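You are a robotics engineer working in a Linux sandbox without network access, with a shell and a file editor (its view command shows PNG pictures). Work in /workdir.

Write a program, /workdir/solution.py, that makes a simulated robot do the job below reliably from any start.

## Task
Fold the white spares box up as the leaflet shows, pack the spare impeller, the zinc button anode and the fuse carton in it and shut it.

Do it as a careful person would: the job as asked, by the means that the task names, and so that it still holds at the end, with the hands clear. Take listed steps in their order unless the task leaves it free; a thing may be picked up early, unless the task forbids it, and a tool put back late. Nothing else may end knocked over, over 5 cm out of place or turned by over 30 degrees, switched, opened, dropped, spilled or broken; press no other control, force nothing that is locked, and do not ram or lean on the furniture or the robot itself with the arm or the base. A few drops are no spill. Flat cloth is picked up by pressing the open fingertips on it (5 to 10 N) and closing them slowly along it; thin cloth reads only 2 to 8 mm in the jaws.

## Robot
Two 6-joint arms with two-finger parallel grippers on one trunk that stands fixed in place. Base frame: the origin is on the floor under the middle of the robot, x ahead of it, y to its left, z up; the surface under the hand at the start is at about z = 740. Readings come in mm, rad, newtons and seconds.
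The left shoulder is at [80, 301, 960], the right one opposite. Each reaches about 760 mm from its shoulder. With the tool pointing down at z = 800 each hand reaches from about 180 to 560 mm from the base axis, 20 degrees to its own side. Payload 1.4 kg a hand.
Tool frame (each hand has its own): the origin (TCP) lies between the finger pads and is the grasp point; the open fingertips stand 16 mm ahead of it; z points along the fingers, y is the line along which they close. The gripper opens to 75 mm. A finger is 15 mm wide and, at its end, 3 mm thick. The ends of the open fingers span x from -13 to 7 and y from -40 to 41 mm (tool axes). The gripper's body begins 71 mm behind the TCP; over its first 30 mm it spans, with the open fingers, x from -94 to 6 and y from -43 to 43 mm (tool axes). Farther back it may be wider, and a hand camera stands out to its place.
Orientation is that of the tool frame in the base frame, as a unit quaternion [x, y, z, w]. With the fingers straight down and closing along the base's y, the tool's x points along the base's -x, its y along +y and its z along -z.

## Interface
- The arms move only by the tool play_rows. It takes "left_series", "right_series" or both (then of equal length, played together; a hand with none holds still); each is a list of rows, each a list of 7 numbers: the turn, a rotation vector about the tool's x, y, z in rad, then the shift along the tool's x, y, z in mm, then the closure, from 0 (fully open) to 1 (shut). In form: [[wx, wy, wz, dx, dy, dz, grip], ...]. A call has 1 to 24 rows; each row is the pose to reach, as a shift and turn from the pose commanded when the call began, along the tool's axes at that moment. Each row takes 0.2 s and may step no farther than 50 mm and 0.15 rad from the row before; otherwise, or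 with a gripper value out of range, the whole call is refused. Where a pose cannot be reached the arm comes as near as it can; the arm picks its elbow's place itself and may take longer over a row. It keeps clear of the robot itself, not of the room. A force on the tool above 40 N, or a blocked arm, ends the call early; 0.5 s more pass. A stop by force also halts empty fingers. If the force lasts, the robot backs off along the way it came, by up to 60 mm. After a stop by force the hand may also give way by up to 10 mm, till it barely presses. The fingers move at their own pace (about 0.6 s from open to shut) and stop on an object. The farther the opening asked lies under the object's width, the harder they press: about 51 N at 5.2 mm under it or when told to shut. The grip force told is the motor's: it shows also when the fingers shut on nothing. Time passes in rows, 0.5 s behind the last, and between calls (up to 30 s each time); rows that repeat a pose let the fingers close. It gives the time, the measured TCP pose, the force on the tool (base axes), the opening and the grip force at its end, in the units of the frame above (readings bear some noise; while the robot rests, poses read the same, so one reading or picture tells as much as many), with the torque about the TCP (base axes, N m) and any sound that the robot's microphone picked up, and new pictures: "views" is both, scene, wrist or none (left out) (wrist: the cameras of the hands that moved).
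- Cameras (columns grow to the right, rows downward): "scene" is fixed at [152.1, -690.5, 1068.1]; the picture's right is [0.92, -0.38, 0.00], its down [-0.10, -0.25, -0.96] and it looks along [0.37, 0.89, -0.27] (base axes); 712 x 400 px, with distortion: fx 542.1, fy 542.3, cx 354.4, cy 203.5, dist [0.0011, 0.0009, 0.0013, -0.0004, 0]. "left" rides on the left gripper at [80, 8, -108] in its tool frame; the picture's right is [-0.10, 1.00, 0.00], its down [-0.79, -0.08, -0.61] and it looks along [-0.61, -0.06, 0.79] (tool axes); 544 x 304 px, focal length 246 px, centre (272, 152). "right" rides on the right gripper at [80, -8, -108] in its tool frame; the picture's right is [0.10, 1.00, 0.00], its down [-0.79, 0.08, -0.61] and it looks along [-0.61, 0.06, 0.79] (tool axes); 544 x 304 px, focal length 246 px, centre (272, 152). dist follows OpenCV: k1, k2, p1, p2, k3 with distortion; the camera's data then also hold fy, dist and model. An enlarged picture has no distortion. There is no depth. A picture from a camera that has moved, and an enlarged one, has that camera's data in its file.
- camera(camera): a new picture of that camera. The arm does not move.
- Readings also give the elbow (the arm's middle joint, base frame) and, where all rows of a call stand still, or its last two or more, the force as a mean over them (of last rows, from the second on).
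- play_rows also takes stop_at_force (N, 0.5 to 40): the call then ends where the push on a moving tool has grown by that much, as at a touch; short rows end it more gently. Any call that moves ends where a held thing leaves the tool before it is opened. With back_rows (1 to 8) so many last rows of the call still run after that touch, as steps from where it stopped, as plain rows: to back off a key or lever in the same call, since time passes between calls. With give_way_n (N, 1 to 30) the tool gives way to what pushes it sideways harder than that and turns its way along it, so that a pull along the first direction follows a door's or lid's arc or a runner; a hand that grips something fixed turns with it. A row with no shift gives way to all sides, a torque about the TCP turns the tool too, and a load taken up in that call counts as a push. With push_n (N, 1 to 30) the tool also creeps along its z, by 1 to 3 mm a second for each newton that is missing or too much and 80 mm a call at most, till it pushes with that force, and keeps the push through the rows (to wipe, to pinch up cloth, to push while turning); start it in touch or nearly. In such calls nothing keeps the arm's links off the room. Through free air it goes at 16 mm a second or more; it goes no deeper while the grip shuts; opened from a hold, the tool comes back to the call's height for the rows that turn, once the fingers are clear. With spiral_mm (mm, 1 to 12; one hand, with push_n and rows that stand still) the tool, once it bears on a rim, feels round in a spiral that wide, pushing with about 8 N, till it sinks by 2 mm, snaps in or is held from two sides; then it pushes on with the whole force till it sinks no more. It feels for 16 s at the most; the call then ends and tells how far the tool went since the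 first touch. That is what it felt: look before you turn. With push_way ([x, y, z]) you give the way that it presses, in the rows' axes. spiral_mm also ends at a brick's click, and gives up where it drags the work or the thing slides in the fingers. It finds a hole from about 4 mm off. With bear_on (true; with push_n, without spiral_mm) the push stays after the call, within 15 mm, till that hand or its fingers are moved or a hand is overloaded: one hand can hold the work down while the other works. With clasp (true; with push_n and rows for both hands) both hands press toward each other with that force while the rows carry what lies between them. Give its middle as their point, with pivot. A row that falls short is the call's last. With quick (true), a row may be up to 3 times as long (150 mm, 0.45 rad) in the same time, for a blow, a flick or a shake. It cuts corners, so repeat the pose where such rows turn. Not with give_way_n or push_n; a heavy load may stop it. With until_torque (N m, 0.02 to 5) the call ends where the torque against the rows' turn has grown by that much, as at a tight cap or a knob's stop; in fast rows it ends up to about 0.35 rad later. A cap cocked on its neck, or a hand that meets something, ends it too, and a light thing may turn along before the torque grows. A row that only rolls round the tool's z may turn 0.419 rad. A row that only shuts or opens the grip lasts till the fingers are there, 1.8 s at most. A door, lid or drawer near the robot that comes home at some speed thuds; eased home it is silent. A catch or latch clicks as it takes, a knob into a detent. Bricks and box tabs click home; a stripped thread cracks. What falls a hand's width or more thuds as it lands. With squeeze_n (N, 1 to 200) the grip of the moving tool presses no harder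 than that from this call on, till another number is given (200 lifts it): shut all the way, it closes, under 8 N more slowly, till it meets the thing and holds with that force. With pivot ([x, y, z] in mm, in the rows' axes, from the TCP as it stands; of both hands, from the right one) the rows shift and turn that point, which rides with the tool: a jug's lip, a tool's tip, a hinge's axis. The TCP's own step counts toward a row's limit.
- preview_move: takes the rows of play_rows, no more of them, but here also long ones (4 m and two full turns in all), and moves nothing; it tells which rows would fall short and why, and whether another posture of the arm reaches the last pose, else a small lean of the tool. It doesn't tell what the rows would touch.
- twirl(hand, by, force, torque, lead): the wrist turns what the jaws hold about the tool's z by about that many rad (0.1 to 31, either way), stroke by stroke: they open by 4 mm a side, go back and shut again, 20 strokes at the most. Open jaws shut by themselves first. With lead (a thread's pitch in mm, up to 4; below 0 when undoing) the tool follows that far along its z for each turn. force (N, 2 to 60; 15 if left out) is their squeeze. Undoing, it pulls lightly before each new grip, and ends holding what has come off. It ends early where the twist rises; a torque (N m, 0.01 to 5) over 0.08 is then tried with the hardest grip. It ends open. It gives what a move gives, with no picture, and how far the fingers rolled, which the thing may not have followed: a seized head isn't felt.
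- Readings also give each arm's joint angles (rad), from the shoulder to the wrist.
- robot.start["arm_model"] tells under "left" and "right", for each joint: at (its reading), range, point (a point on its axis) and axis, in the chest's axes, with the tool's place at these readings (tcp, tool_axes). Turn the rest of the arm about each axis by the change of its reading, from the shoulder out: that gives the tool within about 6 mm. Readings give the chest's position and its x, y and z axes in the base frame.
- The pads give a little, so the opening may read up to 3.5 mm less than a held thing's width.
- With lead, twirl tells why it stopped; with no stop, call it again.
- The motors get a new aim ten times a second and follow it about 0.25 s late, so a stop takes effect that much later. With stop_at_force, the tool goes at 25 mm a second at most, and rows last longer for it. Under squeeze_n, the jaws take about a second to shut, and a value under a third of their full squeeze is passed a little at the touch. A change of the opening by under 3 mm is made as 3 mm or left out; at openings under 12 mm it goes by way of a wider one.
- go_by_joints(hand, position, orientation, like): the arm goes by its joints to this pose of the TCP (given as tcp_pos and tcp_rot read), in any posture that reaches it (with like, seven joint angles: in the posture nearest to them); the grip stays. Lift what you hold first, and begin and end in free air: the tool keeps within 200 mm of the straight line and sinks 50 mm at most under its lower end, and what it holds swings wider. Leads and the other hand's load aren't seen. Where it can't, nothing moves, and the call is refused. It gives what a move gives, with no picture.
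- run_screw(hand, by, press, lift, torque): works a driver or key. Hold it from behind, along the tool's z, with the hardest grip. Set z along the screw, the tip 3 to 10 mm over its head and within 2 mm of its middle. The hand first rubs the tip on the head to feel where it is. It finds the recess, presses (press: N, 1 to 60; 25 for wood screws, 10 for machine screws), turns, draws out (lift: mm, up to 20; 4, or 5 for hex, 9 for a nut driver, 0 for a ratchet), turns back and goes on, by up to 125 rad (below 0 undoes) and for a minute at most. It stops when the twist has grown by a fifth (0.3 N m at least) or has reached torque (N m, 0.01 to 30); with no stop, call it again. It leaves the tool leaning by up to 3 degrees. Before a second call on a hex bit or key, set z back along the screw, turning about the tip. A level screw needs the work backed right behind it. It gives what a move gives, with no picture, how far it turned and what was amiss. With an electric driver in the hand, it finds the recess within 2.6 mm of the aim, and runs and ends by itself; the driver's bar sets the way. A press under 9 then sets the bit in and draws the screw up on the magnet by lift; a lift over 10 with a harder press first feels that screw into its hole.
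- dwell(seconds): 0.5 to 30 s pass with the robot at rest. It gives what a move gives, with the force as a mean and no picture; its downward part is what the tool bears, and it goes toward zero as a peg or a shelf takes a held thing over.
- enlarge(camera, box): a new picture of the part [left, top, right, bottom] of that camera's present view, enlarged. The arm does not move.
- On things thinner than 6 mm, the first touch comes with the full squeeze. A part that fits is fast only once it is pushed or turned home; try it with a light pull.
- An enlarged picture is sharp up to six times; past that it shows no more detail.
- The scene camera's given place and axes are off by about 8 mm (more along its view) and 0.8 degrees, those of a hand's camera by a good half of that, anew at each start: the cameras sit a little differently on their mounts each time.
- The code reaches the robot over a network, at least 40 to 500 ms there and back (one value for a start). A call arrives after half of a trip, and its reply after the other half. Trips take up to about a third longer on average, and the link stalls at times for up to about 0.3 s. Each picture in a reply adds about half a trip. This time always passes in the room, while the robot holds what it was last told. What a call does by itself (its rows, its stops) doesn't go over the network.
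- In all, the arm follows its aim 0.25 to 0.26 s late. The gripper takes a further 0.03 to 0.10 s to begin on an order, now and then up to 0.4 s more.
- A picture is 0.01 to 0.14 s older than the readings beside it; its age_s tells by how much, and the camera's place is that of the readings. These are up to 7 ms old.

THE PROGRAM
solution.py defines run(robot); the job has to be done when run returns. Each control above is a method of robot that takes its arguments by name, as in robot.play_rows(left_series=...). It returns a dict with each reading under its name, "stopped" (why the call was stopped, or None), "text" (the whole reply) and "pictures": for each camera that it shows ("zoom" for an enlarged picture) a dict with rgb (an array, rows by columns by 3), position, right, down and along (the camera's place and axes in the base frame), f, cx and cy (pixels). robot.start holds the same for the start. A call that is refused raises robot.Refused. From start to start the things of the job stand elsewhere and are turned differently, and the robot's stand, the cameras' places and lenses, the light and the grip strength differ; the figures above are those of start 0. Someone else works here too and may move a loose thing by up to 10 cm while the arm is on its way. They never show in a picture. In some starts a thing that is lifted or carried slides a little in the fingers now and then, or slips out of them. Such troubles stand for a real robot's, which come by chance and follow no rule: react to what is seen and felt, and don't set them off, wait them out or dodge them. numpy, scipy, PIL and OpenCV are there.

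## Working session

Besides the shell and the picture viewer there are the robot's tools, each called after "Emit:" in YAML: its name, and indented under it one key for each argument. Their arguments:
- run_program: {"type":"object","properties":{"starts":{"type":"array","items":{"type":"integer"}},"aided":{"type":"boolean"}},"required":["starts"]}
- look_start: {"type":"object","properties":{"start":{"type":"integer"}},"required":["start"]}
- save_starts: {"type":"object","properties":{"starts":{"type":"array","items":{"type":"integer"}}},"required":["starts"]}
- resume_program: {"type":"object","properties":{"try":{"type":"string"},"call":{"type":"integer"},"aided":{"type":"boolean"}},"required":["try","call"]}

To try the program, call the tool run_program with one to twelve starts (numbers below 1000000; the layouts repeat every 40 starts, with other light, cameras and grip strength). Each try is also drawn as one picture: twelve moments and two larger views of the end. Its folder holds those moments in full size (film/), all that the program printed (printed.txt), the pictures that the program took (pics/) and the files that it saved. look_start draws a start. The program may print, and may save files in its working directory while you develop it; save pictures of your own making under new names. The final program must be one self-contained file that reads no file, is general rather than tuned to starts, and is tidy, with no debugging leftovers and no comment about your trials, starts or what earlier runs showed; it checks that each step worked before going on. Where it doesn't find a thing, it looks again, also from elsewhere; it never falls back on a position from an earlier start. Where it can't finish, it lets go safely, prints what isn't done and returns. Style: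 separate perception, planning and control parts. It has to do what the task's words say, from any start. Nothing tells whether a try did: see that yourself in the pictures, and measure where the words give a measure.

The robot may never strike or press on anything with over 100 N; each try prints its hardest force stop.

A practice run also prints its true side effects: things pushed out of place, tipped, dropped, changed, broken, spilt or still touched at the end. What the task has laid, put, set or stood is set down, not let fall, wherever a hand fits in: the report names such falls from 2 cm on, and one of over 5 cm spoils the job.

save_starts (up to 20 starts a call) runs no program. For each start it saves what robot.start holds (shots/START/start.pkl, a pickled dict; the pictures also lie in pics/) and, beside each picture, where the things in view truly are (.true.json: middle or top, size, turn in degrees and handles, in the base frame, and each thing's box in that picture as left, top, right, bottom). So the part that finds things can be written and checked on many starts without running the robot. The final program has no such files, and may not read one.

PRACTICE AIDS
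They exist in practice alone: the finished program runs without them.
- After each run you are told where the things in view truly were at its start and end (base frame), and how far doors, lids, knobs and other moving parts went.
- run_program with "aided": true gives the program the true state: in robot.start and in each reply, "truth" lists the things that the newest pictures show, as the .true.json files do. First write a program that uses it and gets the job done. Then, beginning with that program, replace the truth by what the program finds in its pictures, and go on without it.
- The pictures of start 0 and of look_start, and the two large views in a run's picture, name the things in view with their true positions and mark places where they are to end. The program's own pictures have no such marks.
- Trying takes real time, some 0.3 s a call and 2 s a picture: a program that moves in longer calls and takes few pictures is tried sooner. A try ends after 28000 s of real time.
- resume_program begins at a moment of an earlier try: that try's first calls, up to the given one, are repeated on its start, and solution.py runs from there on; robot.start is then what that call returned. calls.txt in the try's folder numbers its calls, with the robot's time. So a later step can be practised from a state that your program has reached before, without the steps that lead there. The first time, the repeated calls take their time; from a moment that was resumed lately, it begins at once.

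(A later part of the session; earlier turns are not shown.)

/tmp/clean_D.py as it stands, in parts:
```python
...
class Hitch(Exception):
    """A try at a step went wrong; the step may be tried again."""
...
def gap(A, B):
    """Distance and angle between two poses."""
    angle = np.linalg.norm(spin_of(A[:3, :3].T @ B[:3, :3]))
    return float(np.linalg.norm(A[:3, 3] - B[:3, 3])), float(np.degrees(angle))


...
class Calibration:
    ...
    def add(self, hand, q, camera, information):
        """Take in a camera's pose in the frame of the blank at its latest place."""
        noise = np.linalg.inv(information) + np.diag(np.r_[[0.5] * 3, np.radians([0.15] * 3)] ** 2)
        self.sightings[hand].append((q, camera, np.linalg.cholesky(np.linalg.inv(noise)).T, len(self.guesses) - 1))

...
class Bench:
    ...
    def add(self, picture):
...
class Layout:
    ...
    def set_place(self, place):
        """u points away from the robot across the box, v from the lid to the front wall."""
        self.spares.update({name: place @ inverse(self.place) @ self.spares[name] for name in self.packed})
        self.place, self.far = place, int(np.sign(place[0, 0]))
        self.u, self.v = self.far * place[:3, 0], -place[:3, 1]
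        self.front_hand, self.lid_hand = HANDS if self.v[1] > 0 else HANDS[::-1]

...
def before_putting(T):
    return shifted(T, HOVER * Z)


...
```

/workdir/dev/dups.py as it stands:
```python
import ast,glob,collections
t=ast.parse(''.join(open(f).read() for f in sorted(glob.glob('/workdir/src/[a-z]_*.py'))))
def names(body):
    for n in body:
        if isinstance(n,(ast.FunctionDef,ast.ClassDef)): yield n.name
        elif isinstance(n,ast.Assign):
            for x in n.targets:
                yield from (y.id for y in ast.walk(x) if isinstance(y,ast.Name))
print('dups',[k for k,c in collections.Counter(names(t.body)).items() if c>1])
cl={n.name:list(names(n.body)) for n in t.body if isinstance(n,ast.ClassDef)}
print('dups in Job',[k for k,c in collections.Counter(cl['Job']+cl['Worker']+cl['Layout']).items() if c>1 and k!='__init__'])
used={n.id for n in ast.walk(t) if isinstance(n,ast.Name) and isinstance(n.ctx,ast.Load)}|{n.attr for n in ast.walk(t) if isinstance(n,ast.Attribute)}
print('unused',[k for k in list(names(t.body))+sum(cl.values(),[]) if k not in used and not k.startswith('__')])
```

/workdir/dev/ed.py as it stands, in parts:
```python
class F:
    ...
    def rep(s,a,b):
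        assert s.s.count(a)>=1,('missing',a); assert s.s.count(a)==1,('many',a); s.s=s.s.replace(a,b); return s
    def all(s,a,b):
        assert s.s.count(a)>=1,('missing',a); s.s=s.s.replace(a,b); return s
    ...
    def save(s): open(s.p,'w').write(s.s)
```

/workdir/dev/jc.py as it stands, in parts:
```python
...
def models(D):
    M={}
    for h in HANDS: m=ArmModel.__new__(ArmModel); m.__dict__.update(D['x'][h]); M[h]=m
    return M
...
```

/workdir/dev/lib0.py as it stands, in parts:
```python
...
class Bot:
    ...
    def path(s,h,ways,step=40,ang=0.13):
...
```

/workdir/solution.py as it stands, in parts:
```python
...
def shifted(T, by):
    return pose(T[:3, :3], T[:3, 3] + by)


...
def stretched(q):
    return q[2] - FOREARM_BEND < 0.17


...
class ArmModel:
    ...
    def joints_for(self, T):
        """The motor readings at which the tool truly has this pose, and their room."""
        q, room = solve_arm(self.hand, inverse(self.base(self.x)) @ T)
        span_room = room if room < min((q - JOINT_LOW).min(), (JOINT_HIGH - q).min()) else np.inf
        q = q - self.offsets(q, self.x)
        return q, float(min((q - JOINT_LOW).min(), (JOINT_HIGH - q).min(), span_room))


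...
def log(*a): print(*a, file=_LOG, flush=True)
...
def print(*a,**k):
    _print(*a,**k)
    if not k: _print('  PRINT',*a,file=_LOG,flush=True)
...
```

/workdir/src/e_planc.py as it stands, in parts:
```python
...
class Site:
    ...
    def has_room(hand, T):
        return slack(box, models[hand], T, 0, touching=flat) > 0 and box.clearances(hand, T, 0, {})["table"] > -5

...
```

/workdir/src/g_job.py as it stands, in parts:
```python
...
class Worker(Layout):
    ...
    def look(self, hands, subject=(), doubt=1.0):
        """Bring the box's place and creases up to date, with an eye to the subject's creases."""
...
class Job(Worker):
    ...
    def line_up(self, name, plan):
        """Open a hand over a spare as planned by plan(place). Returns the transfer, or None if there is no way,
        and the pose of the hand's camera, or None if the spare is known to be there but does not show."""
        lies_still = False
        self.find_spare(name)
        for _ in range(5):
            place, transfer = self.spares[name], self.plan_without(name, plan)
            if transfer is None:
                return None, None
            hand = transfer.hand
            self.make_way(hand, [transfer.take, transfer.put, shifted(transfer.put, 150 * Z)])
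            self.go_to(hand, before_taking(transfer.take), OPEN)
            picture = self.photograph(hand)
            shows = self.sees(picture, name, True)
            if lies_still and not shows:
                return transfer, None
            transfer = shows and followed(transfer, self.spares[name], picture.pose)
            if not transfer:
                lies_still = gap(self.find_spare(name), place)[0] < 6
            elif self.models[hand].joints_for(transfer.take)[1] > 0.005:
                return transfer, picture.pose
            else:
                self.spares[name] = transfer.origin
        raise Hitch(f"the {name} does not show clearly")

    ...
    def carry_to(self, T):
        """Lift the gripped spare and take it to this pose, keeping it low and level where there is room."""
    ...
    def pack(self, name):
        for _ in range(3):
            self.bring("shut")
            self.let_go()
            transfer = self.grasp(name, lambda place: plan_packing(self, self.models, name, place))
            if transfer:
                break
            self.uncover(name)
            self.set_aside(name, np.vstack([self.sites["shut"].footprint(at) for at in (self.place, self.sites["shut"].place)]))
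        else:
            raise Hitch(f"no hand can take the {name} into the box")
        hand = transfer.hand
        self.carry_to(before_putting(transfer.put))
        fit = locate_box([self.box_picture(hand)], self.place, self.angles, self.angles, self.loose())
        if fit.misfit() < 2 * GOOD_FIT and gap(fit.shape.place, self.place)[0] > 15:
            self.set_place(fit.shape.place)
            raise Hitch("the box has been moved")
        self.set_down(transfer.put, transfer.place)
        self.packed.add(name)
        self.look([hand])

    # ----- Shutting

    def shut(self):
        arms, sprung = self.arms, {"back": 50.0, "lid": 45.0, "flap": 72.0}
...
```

```bash
cd /workdir; python3 - <<'E'
import re,glob,numpy as np
d=[]
for f in glob.glob('/workdir/runs/1[01][0-9]_*/log.txt'):
    last=None; armed=False
    for l in open(f):
        m=re.match(r'  look \d+ \w+ \((-?\d+),(-?\d+),',l)
        if l.startswith('  glance'): armed=True
        if m:
            p=np.array(m.groups(),float)
            if armed and last is not None: d.append((np.linalg.norm(p-last),f.split('/')[-2]))
            last=p; armed=False
d.sort(); print(len(d),np.percentile([x[0] for x in d],[50,90,99]),d[-6:])
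import sys; sys.path.insert(0,'dev')
from ed import F
F('src/g_job.py').rep('''        hand = transfer.hand
        self.carry_to(before_putting(transfer.put))
''','''        hand, place = transfer.hand, self.place
        self.carry_to(before_putting(transfer.put))
''').rep('''gap(fit.shape.place, self.place)[0] > 15:
            self.set_place(fit.shape.place)''','''gap(fit.shape.place, place)[0] > 15:
            self.set_place(fit.shape.place)''').rep('''        self.packed.add(name)
        self.look([hand])
''','''        self.look([hand])
        if gap(self.place, place)[0] > 15:
            raise Hitch(f"the box is not where the {name} was set down")
        self.packed.add(name)
''').save()
E
grep -n "packed" src/*.py | cut -c1-190; ./b.sh; diff /tmp/clean_D.py solution.py; awk 'length>150' solution.py | wc -l; timeout 100 python3 dev/mock2.py 29 | cut -c1-120
```

```text
195 [ 2.23606798  5.         86.86660953] [(np.float64(81.60882305241266), '111_start495'), (np.float64(82.41965784932621), '111_start495'), (np.float64(84.21995013059554), '113_start523'), (np.float64(86.2670273047588), '111_start495'), (np.float64(96.26006440887103), '113_start535'), (np.float64(120.10412149464314), '113_start537')]
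src/e_plan.py:103:        self.packed = set()
src/e_plan.py:108:        self.spares.update({name: place @ inverse(self.place) @ self.spares[name] for name in self.packed})
src/e_planc.py:333:    future.angles, future.spares, future.packed = box.sites["shut"].first_angles, {}, set()
src/g_job.py:141:            spot = None if name in self.packed else spot_spares(picture, masked).get(name)
src/g_job.py:550:        """Carry a spare to a free spot of the table, if possible one that it can be packed from, or else slide it to where it can be taken."""
src/g_job.py:603:        self.packed.add(name)
src/g_job.py:666:            yield f"pack the {name}", lambda again, name=name: name in self.packed or self.pack(name)
789,791c789,791
<         """The rectangle that the table fills."""
<         seen = self.votes["all"] / (self.votes["all"] + 0.2)
<         evidence = self.share("table") + self.share("neutral") - 0.6 * seen
---
>         """The rectangle that the table fills. The floor in front of it may have its colour too, but only in patches."""
>         seen, fitting = self.votes["all"] / (self.votes["all"] + 0.2), self.share("table") + self.share("neutral")
>         flaws = closed((seen - fitting) / (seen + 0.005), 5)
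794c794
<         def totals(along, within, start):
---
>         def totals(evidence, along, within, start):
803c803
<             inward = totals(-x, away < 480, 60 - x0)
---
>             inward = totals(seen * (0.5 - np.clip(2 * flaws, 0, 1)), -x, away < 600, 60 - x0)
805c805
<             across = totals(y, (x > near + 20) & (x < near + 400), y0 - 1000)
---
>             across = totals(fitting - 0.6 * seen, y, (x > near + 20) & (x < near + 400), y0 - 1000)
1264c1264,1265
<         """Joint angles to pass through from start to goal, as clear of everything as the two ends allow."""
---
>         """Joint angles to pass through from start to goal, as clear of everything as the two ends allow.
>         If none of the plain ways has room, a roundabout one is searched for."""
1288c1289
<         return best[1:]
---
>         return (best_score < -4 and searched_route(self, model, start, goal, width, other, lambda poses: 1.0)) or best[1:]
2043,2046c2044,2047
< def low_route(box, model, start, goal, width, other):
<     """Joint angles, close together, that take a spare from one pose to another by the way with the least risk; or none."""
<     nodes = np.array([model.joints_for(T)[0] for T in (start, goal)] + roadmap(box, model, start, goal, width, other))
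<     poses, leg = np.array([model.tool(q) for q in nodes]), box.passage(model, *nodes[:2], width, other, 6.0)
---
> def searched_route(box, model, start, goal, width, other, risk):
>     """Joint angles, close together, from start to goal by the way with room on which risk(poses) adds up least; or none."""
>     nodes = np.array([start, goal] + roadmap(box, model, model.tool(start), model.tool(goal), width, other))
>     poses, leg = np.array([model.tool(q) for q in nodes]), box.passage(model, start, goal, width, other, 6.0)
2049,2050c2050
<     risk = sum(fall_risk(box, s * poses[i] + (1 - s) * poses[k], goal) for s in (0.17, 0.5, 0.83))
<     costs = csr_matrix(((span[i, k] + 15) * risk, (i, k)))
---
>     costs = csr_matrix(((span[i, k] + 15) * sum(risk(s * poses[i] + (1 - s) * poses[k]) for s in (0.17, 0.5, 0.83)), (i, k)))
2880c2880,2882
<         way = low_route(self, self.models[hand], lifted, T, arms.width(hand), arms.hands()[opposite(hand)])
---
>         start, goal = (self.models[hand].joints_for(end)[0] for end in (lifted, T))
>         way = searched_route(self, self.models[hand], start, goal, arms.width(hand), arms.hands()[opposite(hand)],
>                              lambda poses: fall_risk(self, poses, T))
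2951c2953
<         hand = transfer.hand
---
>         hand, place = transfer.hand, self.place
2954c2956
<         if fit.misfit() < 2 * GOOD_FIT and gap(fit.shape.place, self.place)[0] > 15:
---
>         if fit.misfit() < 2 * GOOD_FIT and gap(fit.shape.place, place)[0] > 15:
2958d2959
<         self.packed.add(name)
2959a2961,2963
>         if gap(self.place, place)[0] > 15:
>             raise Hitch(f"the box is not where the {name} was set down")
>         self.packed.add(name)
1
29 ok 73s c301 t376,8=22 i[310,,36]>[,400,-440] a[572,-13]>[560,280] c[,,56,-462]>[,,60,-600] {'3:arm': -19, '4:arm': -3
```

```bash
cd /workdir; python3 - <<'E'
import re,glob,numpy as np
d=[]
for f in glob.glob('/workdir/runs/1[01][0-9]_*/log.txt'):
    last=None; armed=False
    for l in open(f):
        m=re.match(r'  look \d+ \w+ \((-?\d+),(-?\d+),',l)
        if l.startswith('  glance'): armed=True
        elif not m and 'TEXT' not in l: armed=False
        if m:
            p=np.array(m.groups(),float)
            if armed and last is not None: d.append((round(float(np.linalg.norm(p-last))),f.split('/')[-2]))
            last=p; armed=False
d.sort(); print(len(d),d[-6:])
E
grep -n '.\{151,\}' src/*.py; python3 dev/dups.py | tail -5; grep -n -i -E "truth|pickle|INJECT|debug|TODO|low_route" solution.py
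```

```text
184 [(5, '113_start555'), (5, '113_start555'), (6, '111_start486'), (7, '111_start469'), (18, '100_start327'), (120, '113_start537')]
src/e_planc.py:322:        if not stretched(models[hand].joints_for(T)[0]) and all(has_room(hand, shifted(T, s * shift + up * Z)) for s in (0, 0.5, 1) for up in (0, 25)):
dups []
dups in Job []
unused ['run']
```

```bash
cd /workdir; python3 - <<'E'
import sys; sys.path.insert(0,'dev')
from ed import F
F('src/e_planc.py').rep('''        if not stretched(models[hand].joints_for(T)[0]) and all(has_room(hand, shifted(T, s * shift + up * Z)) for s in (0, 0.5, 1) for up in (0, 25)):
''','''        along = (shifted(T, s * shift + up * Z) for s in (0, 0.5, 1) for up in (0, 25))
        if not stretched(models[hand].joints_for(T)[0]) and all(has_room(hand, A) for A in along):
''').save()
E
sed -n 304,330p src/e_planc.py; ./b.sh; cp solution.py /tmp/clean_F.py; cp solution.py old/clean_F.py; rm -rf /tmp/src_F; cp -r src /tmp/src_F
```

```text
    def room_around(points):
        return np.min([box.table.inset(points), leaflet_distance(box.leaflet, points),
                       *(spare_distance(other, at, points) for other, at in box.spares.items()),
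                       *(panel_distance(panel, P, points) for panel, P in panel_poses(box.place, box.angles).items() if panel not in flat)], 0)

    def has_room(hand, T):
        return slack(box, models[hand], T, 0, touching=flat) > 0 and box.clearances(hand, T, 0, {})["table"] > -5

    middle, ends_in_reach = place[:3, 3] + spare.hull[:, 2].max() * Z, []
    for distance, azimuth in itertools.product((30, 75), range(0, 360, 30)):
        shift = distance * turn(Z, azimuth)[:, 0]
        room = room_around(np.linspace(middle, middle + shift, 12))
        if room.min() > min(room[0], spare.radius) - 1 and (ways := list(ways_to_take(box, models, name, shifted(place, shift)))):
            ends_in_reach.append((min(cost + 0.5 * abs(pitch) for _, pitch, cost, _ in ways), len(ends_in_reach), shift))
    options = itertools.product(sorted(ends_in_reach), (7, 0, -7), (0, 20, 40, 55, 62, 68), (90, -90, 0, 180), HANDS)
    for (*_, shift), beyond, pitch, roll, hand in options:
        rot = pitched(azimuth_of(arm_base(hand) - middle), pitch) @ turn(Z, roll)
        T = placed(rot, (0, 0, 16), middle + beyond * rot[:, 2] * SIDEWAYS)
        along = (shifted(T, s * shift + up * Z) for s in (0, 0.5, 1) for up in (0, 25))
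        if not stretched(models[hand].joints_for(T)[0]) and all(has_room(hand, A) for A in along):
            script, end = Script(hand), shifted(T, shift)
            script.reach(shifted(T, 25 * Z), SHUT, 0)
            script.move([T, Aim(T, -force * Z), Aim(end, force * (0.35 * unit(shift) - Z)), Aim(end, -force * Z), end, shifted(end, 25 * Z)], 4)
            return script, shifted(place, shift)
    return None
```

Emit:
run_program:
  starts: [1029,1069,1039,1040,1041,1042,1043,1044,1045,1046,1047,1048]
  aided: false

```text
start 1029: the program ran to its end; ended at 1980 s after 691 calls; force stops 0; side effects: none; picture: runs/116_start1029/film.png
truly, at the start (base frame, mm): white spares box middle [294.0, -216.0, 741.0], turned -55.0 degrees; spare impeller middle [310.0, 36.0, 751.0], turned -51.0 degrees; white spares box inside top [295.0, -215.0, 743.0], turned -55.0 degrees; zinc button anode middle [572.0, -14.0, 750.0], turned -95.0 degrees; white spares box right front ear middle [281.0, -376.0, 741.0], turned to -0.0 degrees (shut 90.0, open 0.0); white spares box left back ear middle [307.0, -56.0, 741.0], turned to 0.0 degrees (shut 90.0, open 0.0); white spares box right side middle [365.0, -317.0, 741.0], turned to 0.0 degrees (shut 90.0, open 0.0); white spares box left lid wing middle [396.0, -6.0, 741.0], turned to 0.0 degrees (shut 90.0, open 0.0); white spares box left side middle [223.0, -115.0, 741.0], turned to 0.0 degrees (shut 90.0, open 0.0); white spares box front wall middle [210.0, -275.0, 741.0], turned to -0.0 degrees (shut 90.0, open 0.0); white spares box wall top middle [185.0, -293.0, 741.0], turned to -0.0 degrees (shut 90.0, open 0.0); white spares box inner wall middle [161.0, -310.0, 741.0], turned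 to -0.0 degrees (shut 90.0, open 0.0); white spares box back wall middle [378.0, -156.0, 741.0], turned to -0.0 degrees (shut 90.0, open 0.0); white spares box right back ear middle [449.0, -257.0, 741.0], turned to 0.0 degrees (shut 90.0, open 0.0); white spares box lid middle [458.0, -100.0, 741.0], turned to 0.0 degrees (shut 90.0, open 0.0); white spares box left front ear middle [139.0, -174.0, 741.0], turned to -0.0 degrees (shut 90.0, open 0.0)
truly, at the end (base frame, mm): 
truly, parts that move: white spares box right front ear turns from 90 (shut) to 0 (open) degrees: -0 at the start, -24.8 to 145.7 on the way, 89.6 at the end; white spares box left back ear turns from 90 (shut) to 0 (open) degrees: 0 at the start, -27.4 to 146.3 on the way, 89.4 at the end; white spares box right side turns from 90 (shut) to 0 (open) degrees: 0 at the start, 0 to 144.7 on the way, 89.3 at the end; white spares box left lid wing turns from 90 (shut) to 0 (open) degrees: 0 at the start, 0 to 149.2 on the way, 88.9 at the end; white spares box left side turns from 90 (shut) to 0 (open) degrees: 0 at the start, 0 to 146.1 on the way, 89.3 at the end; white spares box front wall turns from 90 (shut) to 0 (open) degrees: -0 at the start, -0.1 to 90.5 on the way, 89.5 at the end; white spares box wall top turns from 90 (shut) to 0 (open) degrees: -0 at the start, -0 to 98.3 on the way, 87.9 at the end; white spares box inner wall turns from 90 (shut) to 0 (open) degrees: -0 at the start, -0 to 111.5 on the way, 91.3 at the end

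start 1069: the program ran to its end; ended at 1987 s after 669 calls; force stops 0; side effects: none; picture: runs/116_start1069/film.png
truly, at the start (base frame, mm): white spares box middle [294.0, -216.0, 741.0], turned -55.0 degrees; spare impeller middle [310.0, 36.0, 751.0], turned -51.0 degrees; white spares box inside top [295.0, -215.0, 743.0], turned -55.0 degrees; zinc button anode middle [572.0, -14.0, 750.0], turned -95.0 degrees; white spares box left back ear middle [307.0, -56.0, 741.0], turned to 0.0 degrees (shut 90.0, open 0.0); white spares box left side middle [223.0, -115.0, 741.0], turned to 0.0 degrees (shut 90.0, open 0.0); white spares box right front ear middle [281.0, -376.0, 741.0], turned to -0.0 degrees (shut 90.0, open 0.0); white spares box left lid wing middle [396.0, -6.0, 741.0], turned to 0.0 degrees (shut 90.0, open 0.0); white spares box back wall middle [378.0, -156.0, 741.0], turned to -0.0 degrees (shut 90.0, open 0.0); white spares box right side middle [365.0, -317.0, 741.0], turned to 0.0 degrees (shut 90.0, open 0.0); white spares box wall top middle [185.0, -293.0, 741.0], turned to -0.0 degrees (shut 90.0, open 0.0); white spares box front wall middle [210.0, -275.0, 741.0], turned to -0.0 degrees (shut 90.0, open 0.0); white spares box inner wall middle [161.0, -310.0, 741.0], turned to -0.0 degrees (shut 90.0, open 0.0); white spares box left front ear middle [139.0, -174.0, 741.0], turned to -0.0 degrees (shut 90.0, open 0.0); white spares box lid middle [458.0, -100.0, 741.0], turned to 0.0 degrees (shut 90.0, open 0.0); white spares box right back ear middle [449.0, -257.0, 741.0], turned to 0.0 degrees (shut 90.0, open 0.0)
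truly, at the end (base frame, mm): white spares box middle [425.0, -85.0, 741.0], turned -1.0 degrees
truly, parts that move: white spares box left back ear turns from 90 (shut) to 0 (open) degrees: 0 at the start, -30 to 145.5 on the way, 89.4 at the end; white spares box left side turns from 90 (shut) to 0 (open) degrees: 0 at the start, 0 to 147.3 on the way, 89.3 at the end; white spares box right front ear turns from 90 (shut) to 0 (open) degrees: -0 at the start, -27.9 to 145.3 on the way, 89.6 at the end; white spares box left lid wing turns from 90 (shut) to 0 (open) degrees: 0 at the start, 0 to 149.5 on the way, 89.2 at the end; white spares box back wall turns from 90 (shut) to 0 (open) degrees: -0 at the start, -1.3 to 90.5 on the way, 87.5 at the end; white spares box right side turns from 90 (shut) to 0 (open) degrees: 0 at the start, 0 to 146.3 on the way, 89.3 at the end; white spares box wall top turns from 90 (shut) to 0 (open) degrees: -0 at the start, -0 to 98.3 on the way, 88 at the end; white spares box front wall turns from 90 (shut) to 0 (open) degrees: -0 at the start, -0.1 to 90.5 on the way, 89.5 at the end

start 1039: the program ran to its end; ended at 1800 s after 612 calls; force stops 0; side effects: none; picture: runs/116_start1039/film.png
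truly, at the start (base frame, mm): white spares box middle [453.0, 8.0, 741.0], turned 154.0 degrees; spare impeller middle [296.0, 331.0, 751.0], turned 16.0 degrees; white spares box inside top [452.0, 7.0, 743.0], turned 154.0 degrees; zinc button anode middle [295.0, 214.0, 750.0], turned -43.0 degrees; fuse carton middle [413.0, -381.0, 750.0], turned -17.0 degrees; white spares box right front ear middle [386.0, 154.0, 741.0], turned to -0.0 degrees (shut 90.0, open 0.0); white spares box right back ear middle [297.0, -31.0, 741.0], turned to 0.0 degrees (shut 90.0, open 0.0); white spares box right side middle [342.0, 61.0, 741.0], turned to 0.0 degrees (shut 90.0, open 0.0); white spares box right lid wing middle [263.0, -128.0, 741.0], turned to 0.0 degrees (shut 90.0, open 0.0); white spares box wall top middle [510.0, 128.0, 741.0], turned to -0.0 degrees (shut 90.0, open 0.0); white spares box inner wall middle [523.0, 155.0, 741.0], turned to -0.0 degrees (shut 90.0, open 0.0); white spares box front wall middle [497.0, 101.0, 741.0], turned to -0.0 degrees (shut 90.0, open 0.0); white spares box back wall middle [408.0, -85.0, 741.0], turned to -0.0 degrees (shut 90.0, open 0.0); white spares box lid middle [365.0, -173.0, 741.0], turned to 0.0 degrees (shut 90.0, open 0.0); white spares box lid flap middle [325.0, -258.0, 741.0], turned to 0.0 degrees (shut 90.0, open 0.0); white spares box left lid wing middle [465.0, -225.0, 741.0], turned to 0.0 degrees (shut 90.0, open 0.0)
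truly, at the end (base frame, mm): white spares box wall top middle [408.0, 175.0, 795.0], turned to 88.3 degrees (shut 90.0, open 0.0)
truly, parts that move: white spares box right front ear turns from 90 (shut) to 0 (open) degrees: -0 at the start, -27.3 to 145.3 on the way, 89.6 at the end; white spares box right back ear turns from 90 (shut) to 0 (open) degrees: 0 at the start, -26.3 to 146.2 on the way, 89.5 at the end; white spares box right side turns from 90 (shut) to 0 (open) degrees: 0 at the start, 0 to 145.7 on the way, 89.5 at the end; white spares box right lid wing turns from 90 (shut) to 0 (open) degrees: 0 at the start, 0 to 148.9 on the way, 88.8 at the end; white spares box wall top turns from 90 (shut) to 0 (open) degrees: -0 at the start, -0 to 98.2 on the way, 88.3 at the end; white spares box inner wall turns from 90 (shut) to 0 (open) degrees: -0 at the start, -0 to 111.6 on the way, 91 at the end; white spares box front wall turns from 90 (shut) to 0 (open) degrees: -0 at the start, -0.1 to 90.5 on the way, 89.5 at the end; white spares box back wall turns from 90 (shut) to 0 (open) degrees: -0 at the start, -0.4 to 90.5 on the way, 88.6 at the end
A try failed, as the anode is not in the jaws
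A try failed, as stopped in row 5 (left hand): the held thing left the tool; the commanded pose is now the measured one
A try failed, as stopped in row 9 (left hand): the held thing left the tool; the commanded pose is now the measured one

start 1040: the program ran to its end; ended at 1678 s after 561 calls; force stops 0; side effects: none; picture: runs/116_start1040/film.png
truly, at the start (base frame, mm): white spares box middle [339.0, 159.0, 741.0], turned -164.0 degrees; spare impeller middle [280.0, 553.0, 751.0], turned 15.0 degrees; white spares box inside top [339.0, 157.0, 743.0], turned -164.0 degrees; zinc button anode middle [557.0, 515.0, 750.0], turned -74.0 degrees; fuse carton middle [620.0, -159.0, 750.0], turned 25.0 degrees; white spares box right back ear middle [249.0, 26.0, 741.0], turned to 0.0 degrees (shut 90.0, open 0.0); white spares box right lid wing middle [287.0, -69.0, 741.0], turned to 0.0 degrees (shut 90.0, open 0.0); white spares box back wall middle [367.0, 60.0, 741.0], turned to -0.0 degrees (shut 90.0, open 0.0); white spares box right side middle [220.0, 125.0, 741.0], turned to 0.0 degrees (shut 90.0, open 0.0); white spares box lid middle [394.0, -35.0, 741.0], turned to 0.0 degrees (shut 90.0, open 0.0); white spares box inner wall middle [294.0, 315.0, 741.0], turned to -0.0 degrees (shut 90.0, open 0.0); white spares box wall top middle [302.0, 287.0, 741.0], turned to -0.0 degrees (shut 90.0, open 0.0); white spares box lid flap middle [420.0, -124.0, 741.0], turned to 0.0 degrees (shut 90.0, open 0.0); white spares box right front ear middle [192.0, 223.0, 741.0], turned to -0.0 degrees (shut 90.0, open 0.0); white spares box front wall middle [310.0, 258.0, 741.0], turned to -0.0 degrees (shut 90.0, open 0.0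); white spares box left back ear middle [485.0, 94.0, 741.0], turned to 0.0 degrees (shut 90.0, open 0.0)
truly, at the end (base frame, mm): white spares box middle [357.0, 161.0, 741.0], turned -167.0 degrees; white spares box wall top middle [340.0, 232.0, 795.0], turned to 89.5 degrees (shut 90.0, open 0.0); white spares box front wall middle [340.0, 236.0, 768.0], turned to 89.5 degrees (shut 90.0, open 0.0); white spares box inner wall middle [341.0, 229.0, 768.0], turned to 89.8 degrees (shut 90.0, open 0.0); white spares box lid flap middle [342.0, 224.0, 771.0], turned to 86.9 degrees (shut 90.0, open 0.0)
truly, parts that move: white spares box right back ear turns from 90 (shut) to 0 (open) degrees: 0 at the start, -28 to 145.9 on the way, 89.5 at the end; white spares box right lid wing turns from 90 (shut) to 0 (open) degrees: 0 at the start, 0 to 149.1 on the way, 88.9 at the end; white spares box back wall turns from 90 (shut) to 0 (open) degrees: -0 at the start, -0.9 to 90.5 on the way, 87.6 at the end; white spares box right side turns from 90 (shut) to 0 (open) degrees: 0 at the start, 0 to 146.9 on the way, 89.5 at the end; white spares box lid turns from 90 (shut) to 0 (open) degrees: 0 at the start, -0.3 to 92.9 on the way, 92.9 at the end; white spares box inner wall turns from 90 (shut) to 0 (open) degrees: -0 at the start, -0 to 110.3 on the way, 89.8 at the end; white spares box wall top turns from 90 (shut) to 0 (open) degrees: -0 at the start, -0 to 98.2 on the way, 89.5 at the end; white spares box lid flap turns from 90 (shut) to 0 (open) degrees: 0 at the start, -15.9 to 123 on the way, 86.9 at the end

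start 1041: the program ran to its end; ended at 1705 s after 525 calls; force stops 0; side effects: none; picture: runs/116_start1041/film.png
truly, at the start (base frame, mm): white spares box middle [437.0, 131.0, 741.0], turned 159.0 degrees; spare impeller middle [671.0, 283.0, 751.0], turned 45.0 degrees; white spares box inside top [436.0, 129.0, 743.0], turned 159.0 degrees; zinc button anode middle [447.0, 436.0, 750.0], turned 92.0 degrees; fuse carton middle [308.0, -288.0, 750.0], turned -90.0 degrees; white spares box right front ear middle [358.0, 270.0, 741.0], turned to -0.0 degrees (shut 90.0, open 0.0); white spares box right side middle [322.0, 174.0, 741.0], turned to 0.0 degrees (shut 90.0, open 0.0); white spares box right lid wing middle [260.0, -21.0, 741.0], turned to 0.0 degrees (shut 90.0, open 0.0); white spares box lid middle [366.0, -57.0, 741.0], turned to 0.0 degrees (shut 90.0, open 0.0); white spares box right back ear middle [286.0, 78.0, 741.0], turned to 0.0 degrees (shut 90.0, open 0.0); white spares box front wall middle [473.0, 228.0, 741.0], turned to -0.0 degrees (shut 90.0, open 0.0); white spares box lid flap middle [333.0, -145.0, 741.0], turned to 0.0 degrees (shut 90.0, open 0.0); white spares box wall top middle [484.0, 256.0, 741.0], turned to -0.0 degrees (shut 90.0, open 0.0); white spares box back wall middle [401.0, 34.0, 741.0], turned to -0.0 degrees (shut 90.0, open 0.0); white spares box inner wall middle [494.0, 283.0, 741.0], turned to -0.0 degrees (shut 90.0, open 0.0); white spares box left lid wing middle [470.0, -100.0, 741.0], turned to 0.0 degrees (shut 90.0, open 0.0)
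truly, at the end (base frame, mm): 
truly, parts that move: white spares box right front ear turns from 90 (shut) to 0 (open) degrees: -0 at the start, -29.1 to 145.2 on the way, 89.6 at the end; white spares box right side turns from 90 (shut) to 0 (open) degrees: 0 at the start, 0 to 146.8 on the way, 89.3 at the end; white spares box right lid wing turns from 90 (shut) to 0 (open) degrees: 0 at the start, 0 to 149 on the way, 88.8 at the end; white spares box lid turns from 90 (shut) to 0 (open) degrees: 0 at the start, -0.3 to 91.3 on the way, 91.3 at the end; white spares box right back ear turns from 90 (shut) to 0 (open) degrees: 0 at the start, -13.3 to 146 on the way, 89.4 at the end; white spares box front wall turns from 90 (shut) to 0 (open) degrees: -0 at the start, -0.1 to 90.5 on the way, 89.5 at the end; white spares box lid flap turns from 90 (shut) to 0 (open) degrees: 0 at the start, -17.5 to 121.4 on the way, 88.3 at the end; white spares box wall top turns from 90 (shut) to 0 (open) degrees: -0 at the start, -0 to 97.8 on the way, 88.6 at the end

start 1042: the program ran to its end; ended at 1591 s after 546 calls; force stops 1, the hardest at 40 N; side effects: none; picture: runs/116_start1042/film.png
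truly, at the start (base frame, mm): white spares box middle [411.0, 135.0, 741.0], turned -180.0 degrees; spare impeller middle [514.0, 459.0, 751.0], turned -167.0 degrees; white spares box inside top [411.0, 133.0, 743.0], turned -180.0 degrees; zinc button anode middle [379.0, 529.0, 750.0], turned 3.0 degrees; fuse carton middle [383.0, -322.0, 750.0], turned 122.0 degrees; white spares box right back ear middle [289.0, 32.0, 741.0], turned to 0.0 degrees (shut 90.0, open 0.0); white spares box right front ear middle [288.0, 237.0, 741.0], turned to -0.0 degrees (shut 90.0, open 0.0); white spares box right lid wing middle [300.0, -70.0, 741.0], turned to 0.0 degrees (shut 90.0, open 0.0); white spares box right side middle [288.0, 134.0, 741.0], turned to 0.0 degrees (shut 90.0, open 0.0); white spares box wall top middle [411.0, 268.0, 741.0], turned to -0.0 degrees (shut 90.0, open 0.0); white spares box front wall middle [411.0, 238.0, 741.0], turned to -0.0 degrees (shut 90.0, open 0.0); white spares box inner wall middle [410.0, 297.0, 741.0], turned to -0.0 degrees (shut 90.0, open 0.0); white spares box back wall middle [412.0, 32.0, 741.0], turned to -0.0 degrees (shut 90.0, open 0.0); white spares box lid middle [413.0, -66.0, 741.0], turned to 0.0 degrees (shut 90.0, open 0.0); white spares box lid flap middle [413.0, -160.0, 741.0], turned to 0.0 degrees (shut 90.0, open 0.0); white spares box left front ear middle [534.0, 238.0, 741.0], turned to -0.0 degrees (shut 90.0, open 0.0)
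truly, at the end (base frame, mm): white spares box wall top middle [393.0, 176.0, 795.0], turned to 86.8 degrees (shut 90.0, open 0.0); white spares box front wall middle [392.0, 179.0, 768.0], turned to 89.5 degrees (shut 90.0, open 0.0); white spares box lid flap middle [394.0, 168.0, 775.0], turned to 88.2 degrees (shut 90.0, open 0.0); white spares box inner wall middle [393.0, 172.0, 769.0], turned to 92.4 degrees (shut 90.0, open 0.0)
truly, parts that move: white spares box right back ear turns from 90 (shut) to 0 (open) degrees: 0 at the start, -26.4 to 146 on the way, 89.4 at the end; white spares box right front ear turns from 90 (shut) to 0 (open) degrees: -0 at the start, -27.3 to 146 on the way, 89.6 at the end; white spares box right lid wing turns from 90 (shut) to 0 (open) degrees: 0 at the start, 0 to 150.2 on the way, 89.2 at the end; white spares box right side turns from 90 (shut) to 0 (open) degrees: 0 at the start, 0 to 145.7 on the way, 89.3 at the end; white spares box wall top turns from 90 (shut) to 0 (open) degrees: -0 at the start, -0 to 98.1 on the way, 86.8 at the end; white spares box front wall turns from 90 (shut) to 0 (open) degrees: -0 at the start, -0.1 to 90.5 on the way, 89.5 at the end; white spares box inner wall turns from 90 (shut) to 0 (open) degrees: -0 at the start, -0 to 112.3 on the way, 92.4 at the end; white spares box back wall turns from 90 (shut) to 0 (open) degrees: -0 at the start, -0.6 to 90.5 on the way, 87.5 at the end

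start 1043: the program ran to its end; ended at 1513 s after 523 calls; force stops 0; side effects: none; picture: runs/116_start1043/film.png
truly, at the start (base frame, mm): white spares box middle [453.0, 16.0, 741.0], turned 28.0 degrees; spare impeller middle [489.0, 472.0, 751.0], turned -115.0 degrees; white spares box inside top [452.0, 18.0, 743.0], turned 28.0 degrees; zinc button anode middle [648.0, 288.0, 750.0], turned 3.0 degrees; fuse carton middle [576.0, -324.0, 750.0], turned -6.0 degrees; white spares box lid middle [359.0, 194.0, 741.0], turned to 0.0 degrees (shut 90.0, open 0.0); white spares box lid flap middle [316.0, 277.0, 741.0], turned to 0.0 degrees (shut 90.0, open 0.0); white spares box right lid wing middle [457.0, 250.0, 741.0], turned to 0.0 degrees (shut 90.0, open 0.0); white spares box left lid wing middle [258.0, 145.0, 741.0], turned to 0.0 degrees (shut 90.0, open 0.0); white spares box left side middle [344.0, -41.0, 741.0], turned to 0.0 degrees (shut 90.0, open 0.0); white spares box left front ear middle [392.0, -132.0, 741.0], turned to -0.0 degrees (shut 90.0, open 0.0); white spares box back wall middle [405.0, 108.0, 741.0], turned to -0.0 degrees (shut 90.0, open 0.0); white spares box right back ear middle [514.0, 164.0, 741.0], turned to 0.0 degrees (shut 90.0, open 0.0); white spares box left back ear middle [296.0, 50.0, 741.0], turned to 0.0 degrees (shut 90.0, open 0.0); white spares box front wall middle [501.0, -75.0, 741.0], turned to -0.0 degrees (shut 90.0, open 0.0); white spares box wall top middle [515.0, -102.0, 741.0], turned to -0.0 degrees (shut 90.0, open 0.0)
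truly, at the end (base frame, mm): white spares box wall top middle [396.0, -189.0, 795.0], turned to 87.7 degrees (shut 90.0, open 0.0); white spares box front wall middle [395.0, -193.0, 768.0], turned to 89.5 degrees (shut 90.0, open 0.0); white spares box lid flap middle [397.0, -181.0, 775.0], turned to 88.2 degrees (shut 90.0, open 0.0); white spares box inner wall middle [396.0, -186.0, 769.0], turned to 91.6 degrees (shut 90.0, open 0.0)
truly, parts that move: white spares box lid turns from 90 (shut) to 0 (open) degrees: 0 at the start, -1.3 to 91.4 on the way, 91.4 at the end; white spares box lid flap turns from 90 (shut) to 0 (open) degrees: 0 at the start, -14.6 to 125.2 on the way, 88.2 at the end; white spares box right lid wing turns from 90 (shut) to 0 (open) degrees: 0 at the start, 0 to 149.6 on the way, 89.3 at the end; white spares box left lid wing turns from 90 (shut) to 0 (open) degrees: 0 at the start, 0 to 149.6 on the way, 89.2 at the end; white spares box left side turns from 90 (shut) to 0 (open) degrees: 0 at the start, 0 to 146.5 on the way, 89.4 at the end; white spares box left front ear turns from 90 (shut) to 0 (open) degrees: -0 at the start, -27.9 to 145.7 on the way, 89.6 at the end; white spares box back wall turns from 90 (shut) to 0 (open) degrees: -0 at the start, -0.9 to 90.5 on the way, 87.5 at the end; white spares box right back ear turns from 90 (shut) to 0 (open) degrees: 0 at the start, -23 to 145.1 on the way, 89.4 at the end

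start 1044: the program ran to its end; ended at 1688 s after 536 calls; force stops 0; side effects: none; picture: runs/116_start1044/film.png
truly, at the start (base frame, mm): white spares box middle [430.0, 92.0, 741.0], turned 176.0 degrees; spare impeller middle [457.0, 414.0, 751.0], turned -48.0 degrees; white spares box inside top [430.0, 90.0, 743.0], turned 176.0 degrees; zinc button anode middle [607.0, 432.0, 750.0], turned -51.0 degrees; fuse carton middle [347.0, -310.0, 750.0], turned 28.0 degrees; white spares box right back ear middle [300.0, -2.0, 741.0], turned to 0.0 degrees (shut 90.0, open 0.0); white spares box right lid wing middle [304.0, -105.0, 741.0], turned to 0.0 degrees (shut 90.0, open 0.0); white spares box right side middle [307.0, 100.0, 741.0], turned to 0.0 degrees (shut 90.0, open 0.0); white spares box back wall middle [423.0, -11.0, 741.0], turned to -0.0 degrees (shut 90.0, open 0.0); white spares box lid middle [416.0, -109.0, 741.0], turned to 0.0 degrees (shut 90.0, open 0.0); white spares box lid flap middle [410.0, -202.0, 741.0], turned to 0.0 degrees (shut 90.0, open 0.0); white spares box right front ear middle [314.0, 202.0, 741.0], turned to -0.0 degrees (shut 90.0, open 0.0); white spares box left lid wing middle [528.0, -120.0, 741.0], turned to 0.0 degrees (shut 90.0, open 0.0); white spares box left back ear middle [546.0, -19.0, 741.0], turned to 0.0 degrees (shut 90.0, open 0.0); white spares box front wall middle [437.0, 195.0, 741.0], turned to -0.0 degrees (shut 90.0, open 0.0); white spares box left side middle [553.0, 84.0, 741.0], turned to 0.0 degrees (shut 90.0, open 0.0)
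truly, at the end (base frame, mm): white spares box wall top middle [409.0, 193.0, 795.0], turned to 87.9 degrees (shut 90.0, open 0.0); white spares box front wall middle [408.0, 197.0, 768.0], turned to 89.5 degrees (shut 90.0, open 0.0)
truly, parts that move: white spares box right back ear turns from 90 (shut) to 0 (open) degrees: 0 at the start, -25.1 to 146 on the way, 89.8 at the end; white spares box right lid wing turns from 90 (shut) to 0 (open) degrees: 0 at the start, 0 to 149.2 on the way, 89 at the end; white spares box right side turns from 90 (shut) to 0 (open) degrees: 0 at the start, 0 to 145.3 on the way, 89.4 at the end; white spares box back wall turns from 90 (shut) to 0 (open) degrees: -0 at the start, -0.7 to 90.5 on the way, 90.3 at the end; white spares box lid turns from 90 (shut) to 0 (open) degrees: 0 at the start, -0.3 to 91.1 on the way, 91.1 at the end; white spares box lid flap turns from 90 (shut) to 0 (open) degrees: 0 at the start, -16 to 122.8 on the way, 89.1 at the end; white spares box right front ear turns from 90 (shut) to 0 (open) degrees: -0 at the start, -26.2 to 144.9 on the way, 89.6 at the end; white spares box left lid wing turns from 90 (shut) to 0 (open) degrees: 0 at the start, 0 to 149.6 on the way, 89.2 at the end

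start 1045: the program ran to its end; ended at 1655 s after 561 calls; force stops 0; side effects: none; picture: runs/116_start1045/film.png
truly, at the start (base frame, mm): white spares box middle [418.0, 140.0, 741.0], turned 166.0 degrees; spare impeller middle [384.0, 403.0, 751.0], turned -117.0 degrees; white spares box inside top [417.0, 139.0, 743.0], turned 166.0 degrees; zinc button anode middle [517.0, 379.0, 750.0], turned 95.0 degrees; fuse carton middle [569.0, -293.0, 750.0], turned 22.0 degrees; white spares box right lid wing middle [260.0, -32.0, 741.0], turned to 0.0 degrees (shut 90.0, open 0.0); white spares box right front ear middle [323.0, 269.0, 741.0], turned to -0.0 degrees (shut 90.0, open 0.0); white spares box lid middle [370.0, -55.0, 741.0], turned to 0.0 degrees (shut 90.0, open 0.0); white spares box right back ear middle [274.0, 70.0, 741.0], turned to 0.0 degrees (shut 90.0, open 0.0); white spares box right side middle [298.0, 170.0, 741.0], turned to 0.0 degrees (shut 90.0, open 0.0); white spares box back wall middle [393.0, 40.0, 741.0], turned to -0.0 degrees (shut 90.0, open 0.0); white spares box front wall middle [442.0, 241.0, 741.0], turned to -0.0 degrees (shut 90.0, open 0.0); white spares box wall top middle [450.0, 270.0, 741.0], turned to -0.0 degrees (shut 90.0, open 0.0); white spares box lid flap middle [347.0, -146.0, 741.0], turned to 0.0 degrees (shut 90.0, open 0.0); white spares box inner wall middle [457.0, 298.0, 741.0], turned to -0.0 degrees (shut 90.0, open 0.0); white spares box left lid wing middle [478.0, -85.0, 741.0], turned to 0.0 degrees (shut 90.0, open 0.0)
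truly, at the end (base frame, mm): white spares box wall top middle [421.0, 179.0, 795.0], turned to 88.0 degrees (shut 90.0, open 0.0)
truly, parts that move: white spares box right lid wing turns from 90 (shut) to 0 (open) degrees: 0 at the start, 0 to 149.2 on the way, 88.9 at the end; white spares box right front ear turns from 90 (shut) to 0 (open) degrees: -0 at the start, -31.9 to 146.1 on the way, 89.6 at the end; white spares box lid turns from 90 (shut) to 0 (open) degrees: 0 at the start, -0.3 to 92.2 on the way, 92 at the end; white spares box right back ear turns from 90 (shut) to 0 (open) degrees: 0 at the start, -30.8 to 145.9 on the way, 89.4 at the end; white spares box right side turns from 90 (shut) to 0 (open) degrees: 0 at the start, 0 to 147.5 on the way, 89.3 at the end; white spares box back wall turns from 90 (shut) to 0 (open) degrees: -0 at the start, -0.5 to 90.5 on the way, 87.6 at the end; white spares box front wall turns from 90 (shut) to 0 (open) degrees: -0 at the start, -0.1 to 90.4 on the way, 89.5 at the end; white spares box wall top turns from 90 (shut) to 0 (open) degrees: -0 at the start, -0 to 98.1 on the way, 88 at the end

start 1046: the program ran to its end; ended at 1790 s after 589 calls; force stops 0; side effects: none; picture: runs/116_start1046/film.png
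truly, at the start (base frame, mm): white spares box middle [348.0, 54.0, 741.0], turned 141.0 degrees; spare impeller middle [265.0, 420.0, 751.0], turned 99.0 degrees; white spares box inside top [347.0, 53.0, 743.0], turned 141.0 degrees; zinc button anode middle [521.0, 269.0, 750.0], turned 124.0 degrees; fuse carton middle [259.0, -348.0, 750.0], turned 143.0 degrees; white spares box right front ear middle [317.0, 211.0, 741.0], turned to -0.0 degrees (shut 90.0, open 0.0); white spares box back wall middle [283.0, -26.0, 741.0], turned to -0.0 degrees (shut 90.0, open 0.0); white spares box left back ear middle [379.0, -103.0, 741.0], turned to 0.0 degrees (shut 90.0, open 0.0); white spares box lid middle [221.0, -102.0, 741.0], turned to 0.0 degrees (shut 90.0, open 0.0); white spares box left lid wing middle [306.0, -175.0, 741.0], turned to 0.0 degrees (shut 90.0, open 0.0); white spares box right side middle [252.0, 132.0, 741.0], turned to 0.0 degrees (shut 90.0, open 0.0); white spares box left side middle [443.0, -23.0, 741.0], turned to 0.0 degrees (shut 90.0, open 0.0); white spares box wall top middle [431.0, 158.0, 741.0], turned to -0.0 degrees (shut 90.0, open 0.0); white spares box front wall middle [413.0, 134.0, 741.0], turned to -0.0 degrees (shut 90.0, open 0.0); white spares box inner wall middle [450.0, 181.0, 741.0], turned to -0.0 degrees (shut 90.0, open 0.0); white spares box right back ear middle [188.0, 52.0, 741.0], turned to 0.0 degrees (shut 90.0, open 0.0)
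truly, at the end (base frame, mm): white spares box wall top middle [391.0, 172.0, 795.0], turned to 87.5 degrees (shut 90.0, open 0.0)
truly, parts that move: white spares box right front ear turns from 90 (shut) to 0 (open) degrees: -0 at the start, -26 to 145.3 on the way, 89.6 at the end; white spares box back wall turns from 90 (shut) to 0 (open) degrees: -0 at the start, -1.1 to 90.5 on the way, 87.5 at the end; white spares box left back ear turns from 90 (shut) to 0 (open) degrees: 0 at the start, -27.9 to 145.3 on the way, 89.4 at the end; white spares box lid turns from 90 (shut) to 0 (open) degrees: 0 at the start, -1.2 to 90.4 on the way, 90.4 at the end; white spares box left lid wing turns from 90 (shut) to 0 (open) degrees: 0 at the start, 0 to 149.8 on the way, 89.2 at the end; white spares box right side turns from 90 (shut) to 0 (open) degrees: 0 at the start, 0 to 145.2 on the way, 89.3 at the end; white spares box left side turns from 90 (shut) to 0 (open) degrees: 0 at the start, 0 to 146.3 on the way, 89.3 at the end; white spares box wall top turns from 90 (shut) to 0 (open) degrees: -0 at the start, -0 to 98.3 on the way, 87.5 at the end
A try failed, as the right jaws read 0.0 mm where they should hold card

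start 1047: the program ran to its end; ended at 1699 s after 575 calls; force stops 0; side effects: none; picture: runs/116_start1047/film.png
truly, at the start (base frame, mm): white spares box middle [331.0, 147.0, 741.0], turned 172.0 degrees; spare impeller middle [236.0, 454.0, 751.0], turned -159.0 degrees; white spares box inside top [330.0, 145.0, 743.0], turned 172.0 degrees; zinc button anode middle [420.0, 381.0, 750.0], turned -71.0 degrees; fuse carton middle [283.0, -278.0, 750.0], turned -17.0 degrees; white spares box back wall middle [316.0, 44.0, 741.0], turned to -0.0 degrees (shut 90.0, open 0.0); white spares box right back ear middle [195.0, 62.0, 741.0], turned to 0.0 degrees (shut 90.0, open 0.0); white spares box lid middle [303.0, -53.0, 741.0], turned to 0.0 degrees (shut 90.0, open 0.0); white spares box right lid wing middle [191.0, -40.0, 741.0], turned to 0.0 degrees (shut 90.0, open 0.0); white spares box inner wall middle [353.0, 308.0, 741.0], turned to -0.0 degrees (shut 90.0, open 0.0); white spares box right side middle [209.0, 164.0, 741.0], turned to 0.0 degrees (shut 90.0, open 0.0); white spares box right front ear middle [223.0, 265.0, 741.0], turned to -0.0 degrees (shut 90.0, open 0.0); white spares box wall top middle [349.0, 279.0, 741.0], turned to -0.0 degrees (shut 90.0, open 0.0); white spares box left back ear middle [438.0, 28.0, 741.0], turned to 0.0 degrees (shut 90.0, open 0.0); white spares box left lid wing middle [414.0, -71.0, 741.0], turned to 0.0 degrees (shut 90.0, open 0.0); white spares box lid flap middle [290.0, -145.0, 741.0], turned to 0.0 degrees (shut 90.0, open 0.0)
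truly, at the end (base frame, mm): white spares box wall top middle [345.0, 255.0, 795.0], turned to 88.0 degrees (shut 90.0, open 0.0); white spares box front wall middle [345.0, 258.0, 768.0], turned to 89.5 degrees (shut 90.0, open 0.0); white spares box lid flap middle [346.0, 247.0, 774.0], turned to 87.8 degrees (shut 90.0, open 0.0); white spares box right lid wing middle [261.0, 169.0, 775.0], turned to 89.9 degrees (shut 90.0, open 0.0); white spares box right side middle [256.0, 172.0, 768.0], turned to 89.4 degrees (shut 90.0, open 0.0); white spares box lid middle [353.0, 174.0, 795.0], turned to 91.8 degrees (shut 90.0, open 0.0)
truly, parts that move: white spares box back wall turns from 90 (shut) to 0 (open) degrees: -0 at the start, -0.5 to 90.5 on the way, 87.6 at the end; white spares box right back ear turns from 90 (shut) to 0 (open) degrees: 0 at the start, -27.7 to 146.3 on the way, 89.4 at the end; white spares box lid turns from 90 (shut) to 0 (open) degrees: 0 at the start, -0.3 to 91.8 on the way, 91.8 at the end; white spares box right lid wing turns from 90 (shut) to 0 (open) degrees: 0 at the start, 0 to 150.8 on the way, 89.9 at the end; white spares box inner wall turns from 90 (shut) to 0 (open) degrees: -0 at the start, -0 to 108.8 on the way, 91.2 at the end; white spares box right side turns from 90 (shut) to 0 (open) degrees: 0 at the start, 0 to 146.2 on the way, 89.4 at the end; white spares box right front ear turns from 90 (shut) to 0 (open) degrees: -0 at the start, -27.9 to 145.6 on the way, 89.6 at the end; white spares box wall top turns from 90 (shut) to 0 (open) degrees: -0 at the start, -0 to 98.1 on the way, 88 at the end
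A try failed, as stopped in row 1 (left hand): the held thing left the tool; the commanded pose is now the measured one

start 1048: the program ran to its end; ended at 1761 s after 568 calls; force stops 0; side effects: none; picture: runs/116_start1048/film.png
truly, at the start (base frame, mm): white spares box middle [462.0, -68.0, 741.0], turned 49.0 degrees; spare impeller middle [495.0, 400.0, 751.0], turned 98.0 degrees; white spares box inside top [460.0, -67.0, 743.0], turned 49.0 degrees; zinc button anode middle [499.0, 273.0, 750.0], turned -99.0 degrees; fuse carton middle [568.0, -474.0, 750.0], turned 176.0 degrees; white spares box lid flap middle [239.0, 125.0, 741.0], turned to 0.0 degrees (shut 90.0, open 0.0); white spares box right lid wing middle [380.0, 151.0, 741.0], turned to 0.0 degrees (shut 90.0, open 0.0); white spares box lid middle [309.0, 64.0, 741.0], turned to -0.0 degrees (shut 90.0, open 0.0); white spares box back wall middle [383.0, -1.0, 741.0], turned to 0.0 degrees (shut 90.0, open 0.0); white spares box right back ear middle [465.0, 92.0, 741.0], turned to 0.0 degrees (shut 90.0, open 0.0); white spares box left lid wing middle [233.0, -19.0, 741.0], turned to 0.0 degrees (shut 90.0, open 0.0); white spares box left back ear middle [304.0, -94.0, 741.0], turned to 0.0 degrees (shut 90.0, open 0.0); white spares box right side middle [542.0, 25.0, 741.0], turned to 0.0 degrees (shut 90.0, open 0.0); white spares box left front ear middle [459.0, -228.0, 741.0], turned to -0.0 degrees (shut 90.0, open 0.0); white spares box left side middle [381.0, -161.0, 741.0], turned to 0.0 degrees (shut 90.0, open 0.0)
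truly, at the end (base frame, mm): 
truly, parts that move: white spares box lid flap turns from 90 (shut) to 0 (open) degrees: 0 at the start, -17.8 to 120.9 on the way, 88.5 at the end; white spares box right lid wing turns from 90 (shut) to 0 (open) degrees: 0 at the start, -0.1 to 150 on the way, 89.4 at the end; white spares box lid turns from 90 (shut) to 0 (open) degrees: -0 at the start, -0.3 to 91 on the way, 91 at the end; white spares box back wall turns from 90 (shut) to 0 (open) degrees: 0 at the start, -1.2 to 90.5 on the way, 87.5 at the end; white spares box right back ear turns from 90 (shut) to 0 (open) degrees: 0 at the start, -25.9 to 145.5 on the way, 89.4 at the end; white spares box left lid wing turns from 90 (shut) to 0 (open) degrees: 0 at the start, 0 to 147.9 on the way, 88.1 at the end; white spares box left back ear turns from 90 (shut) to 0 (open) degrees: 0 at the start, -29.9 to 146.6 on the way, 89.4 at the end; white spares box right side turns from 90 (shut) to 0 (open) degrees: 0 at the start, 0 to 145.6 on the way, 89.3 at the end
A try failed, as the fingers do not get down to the table
```

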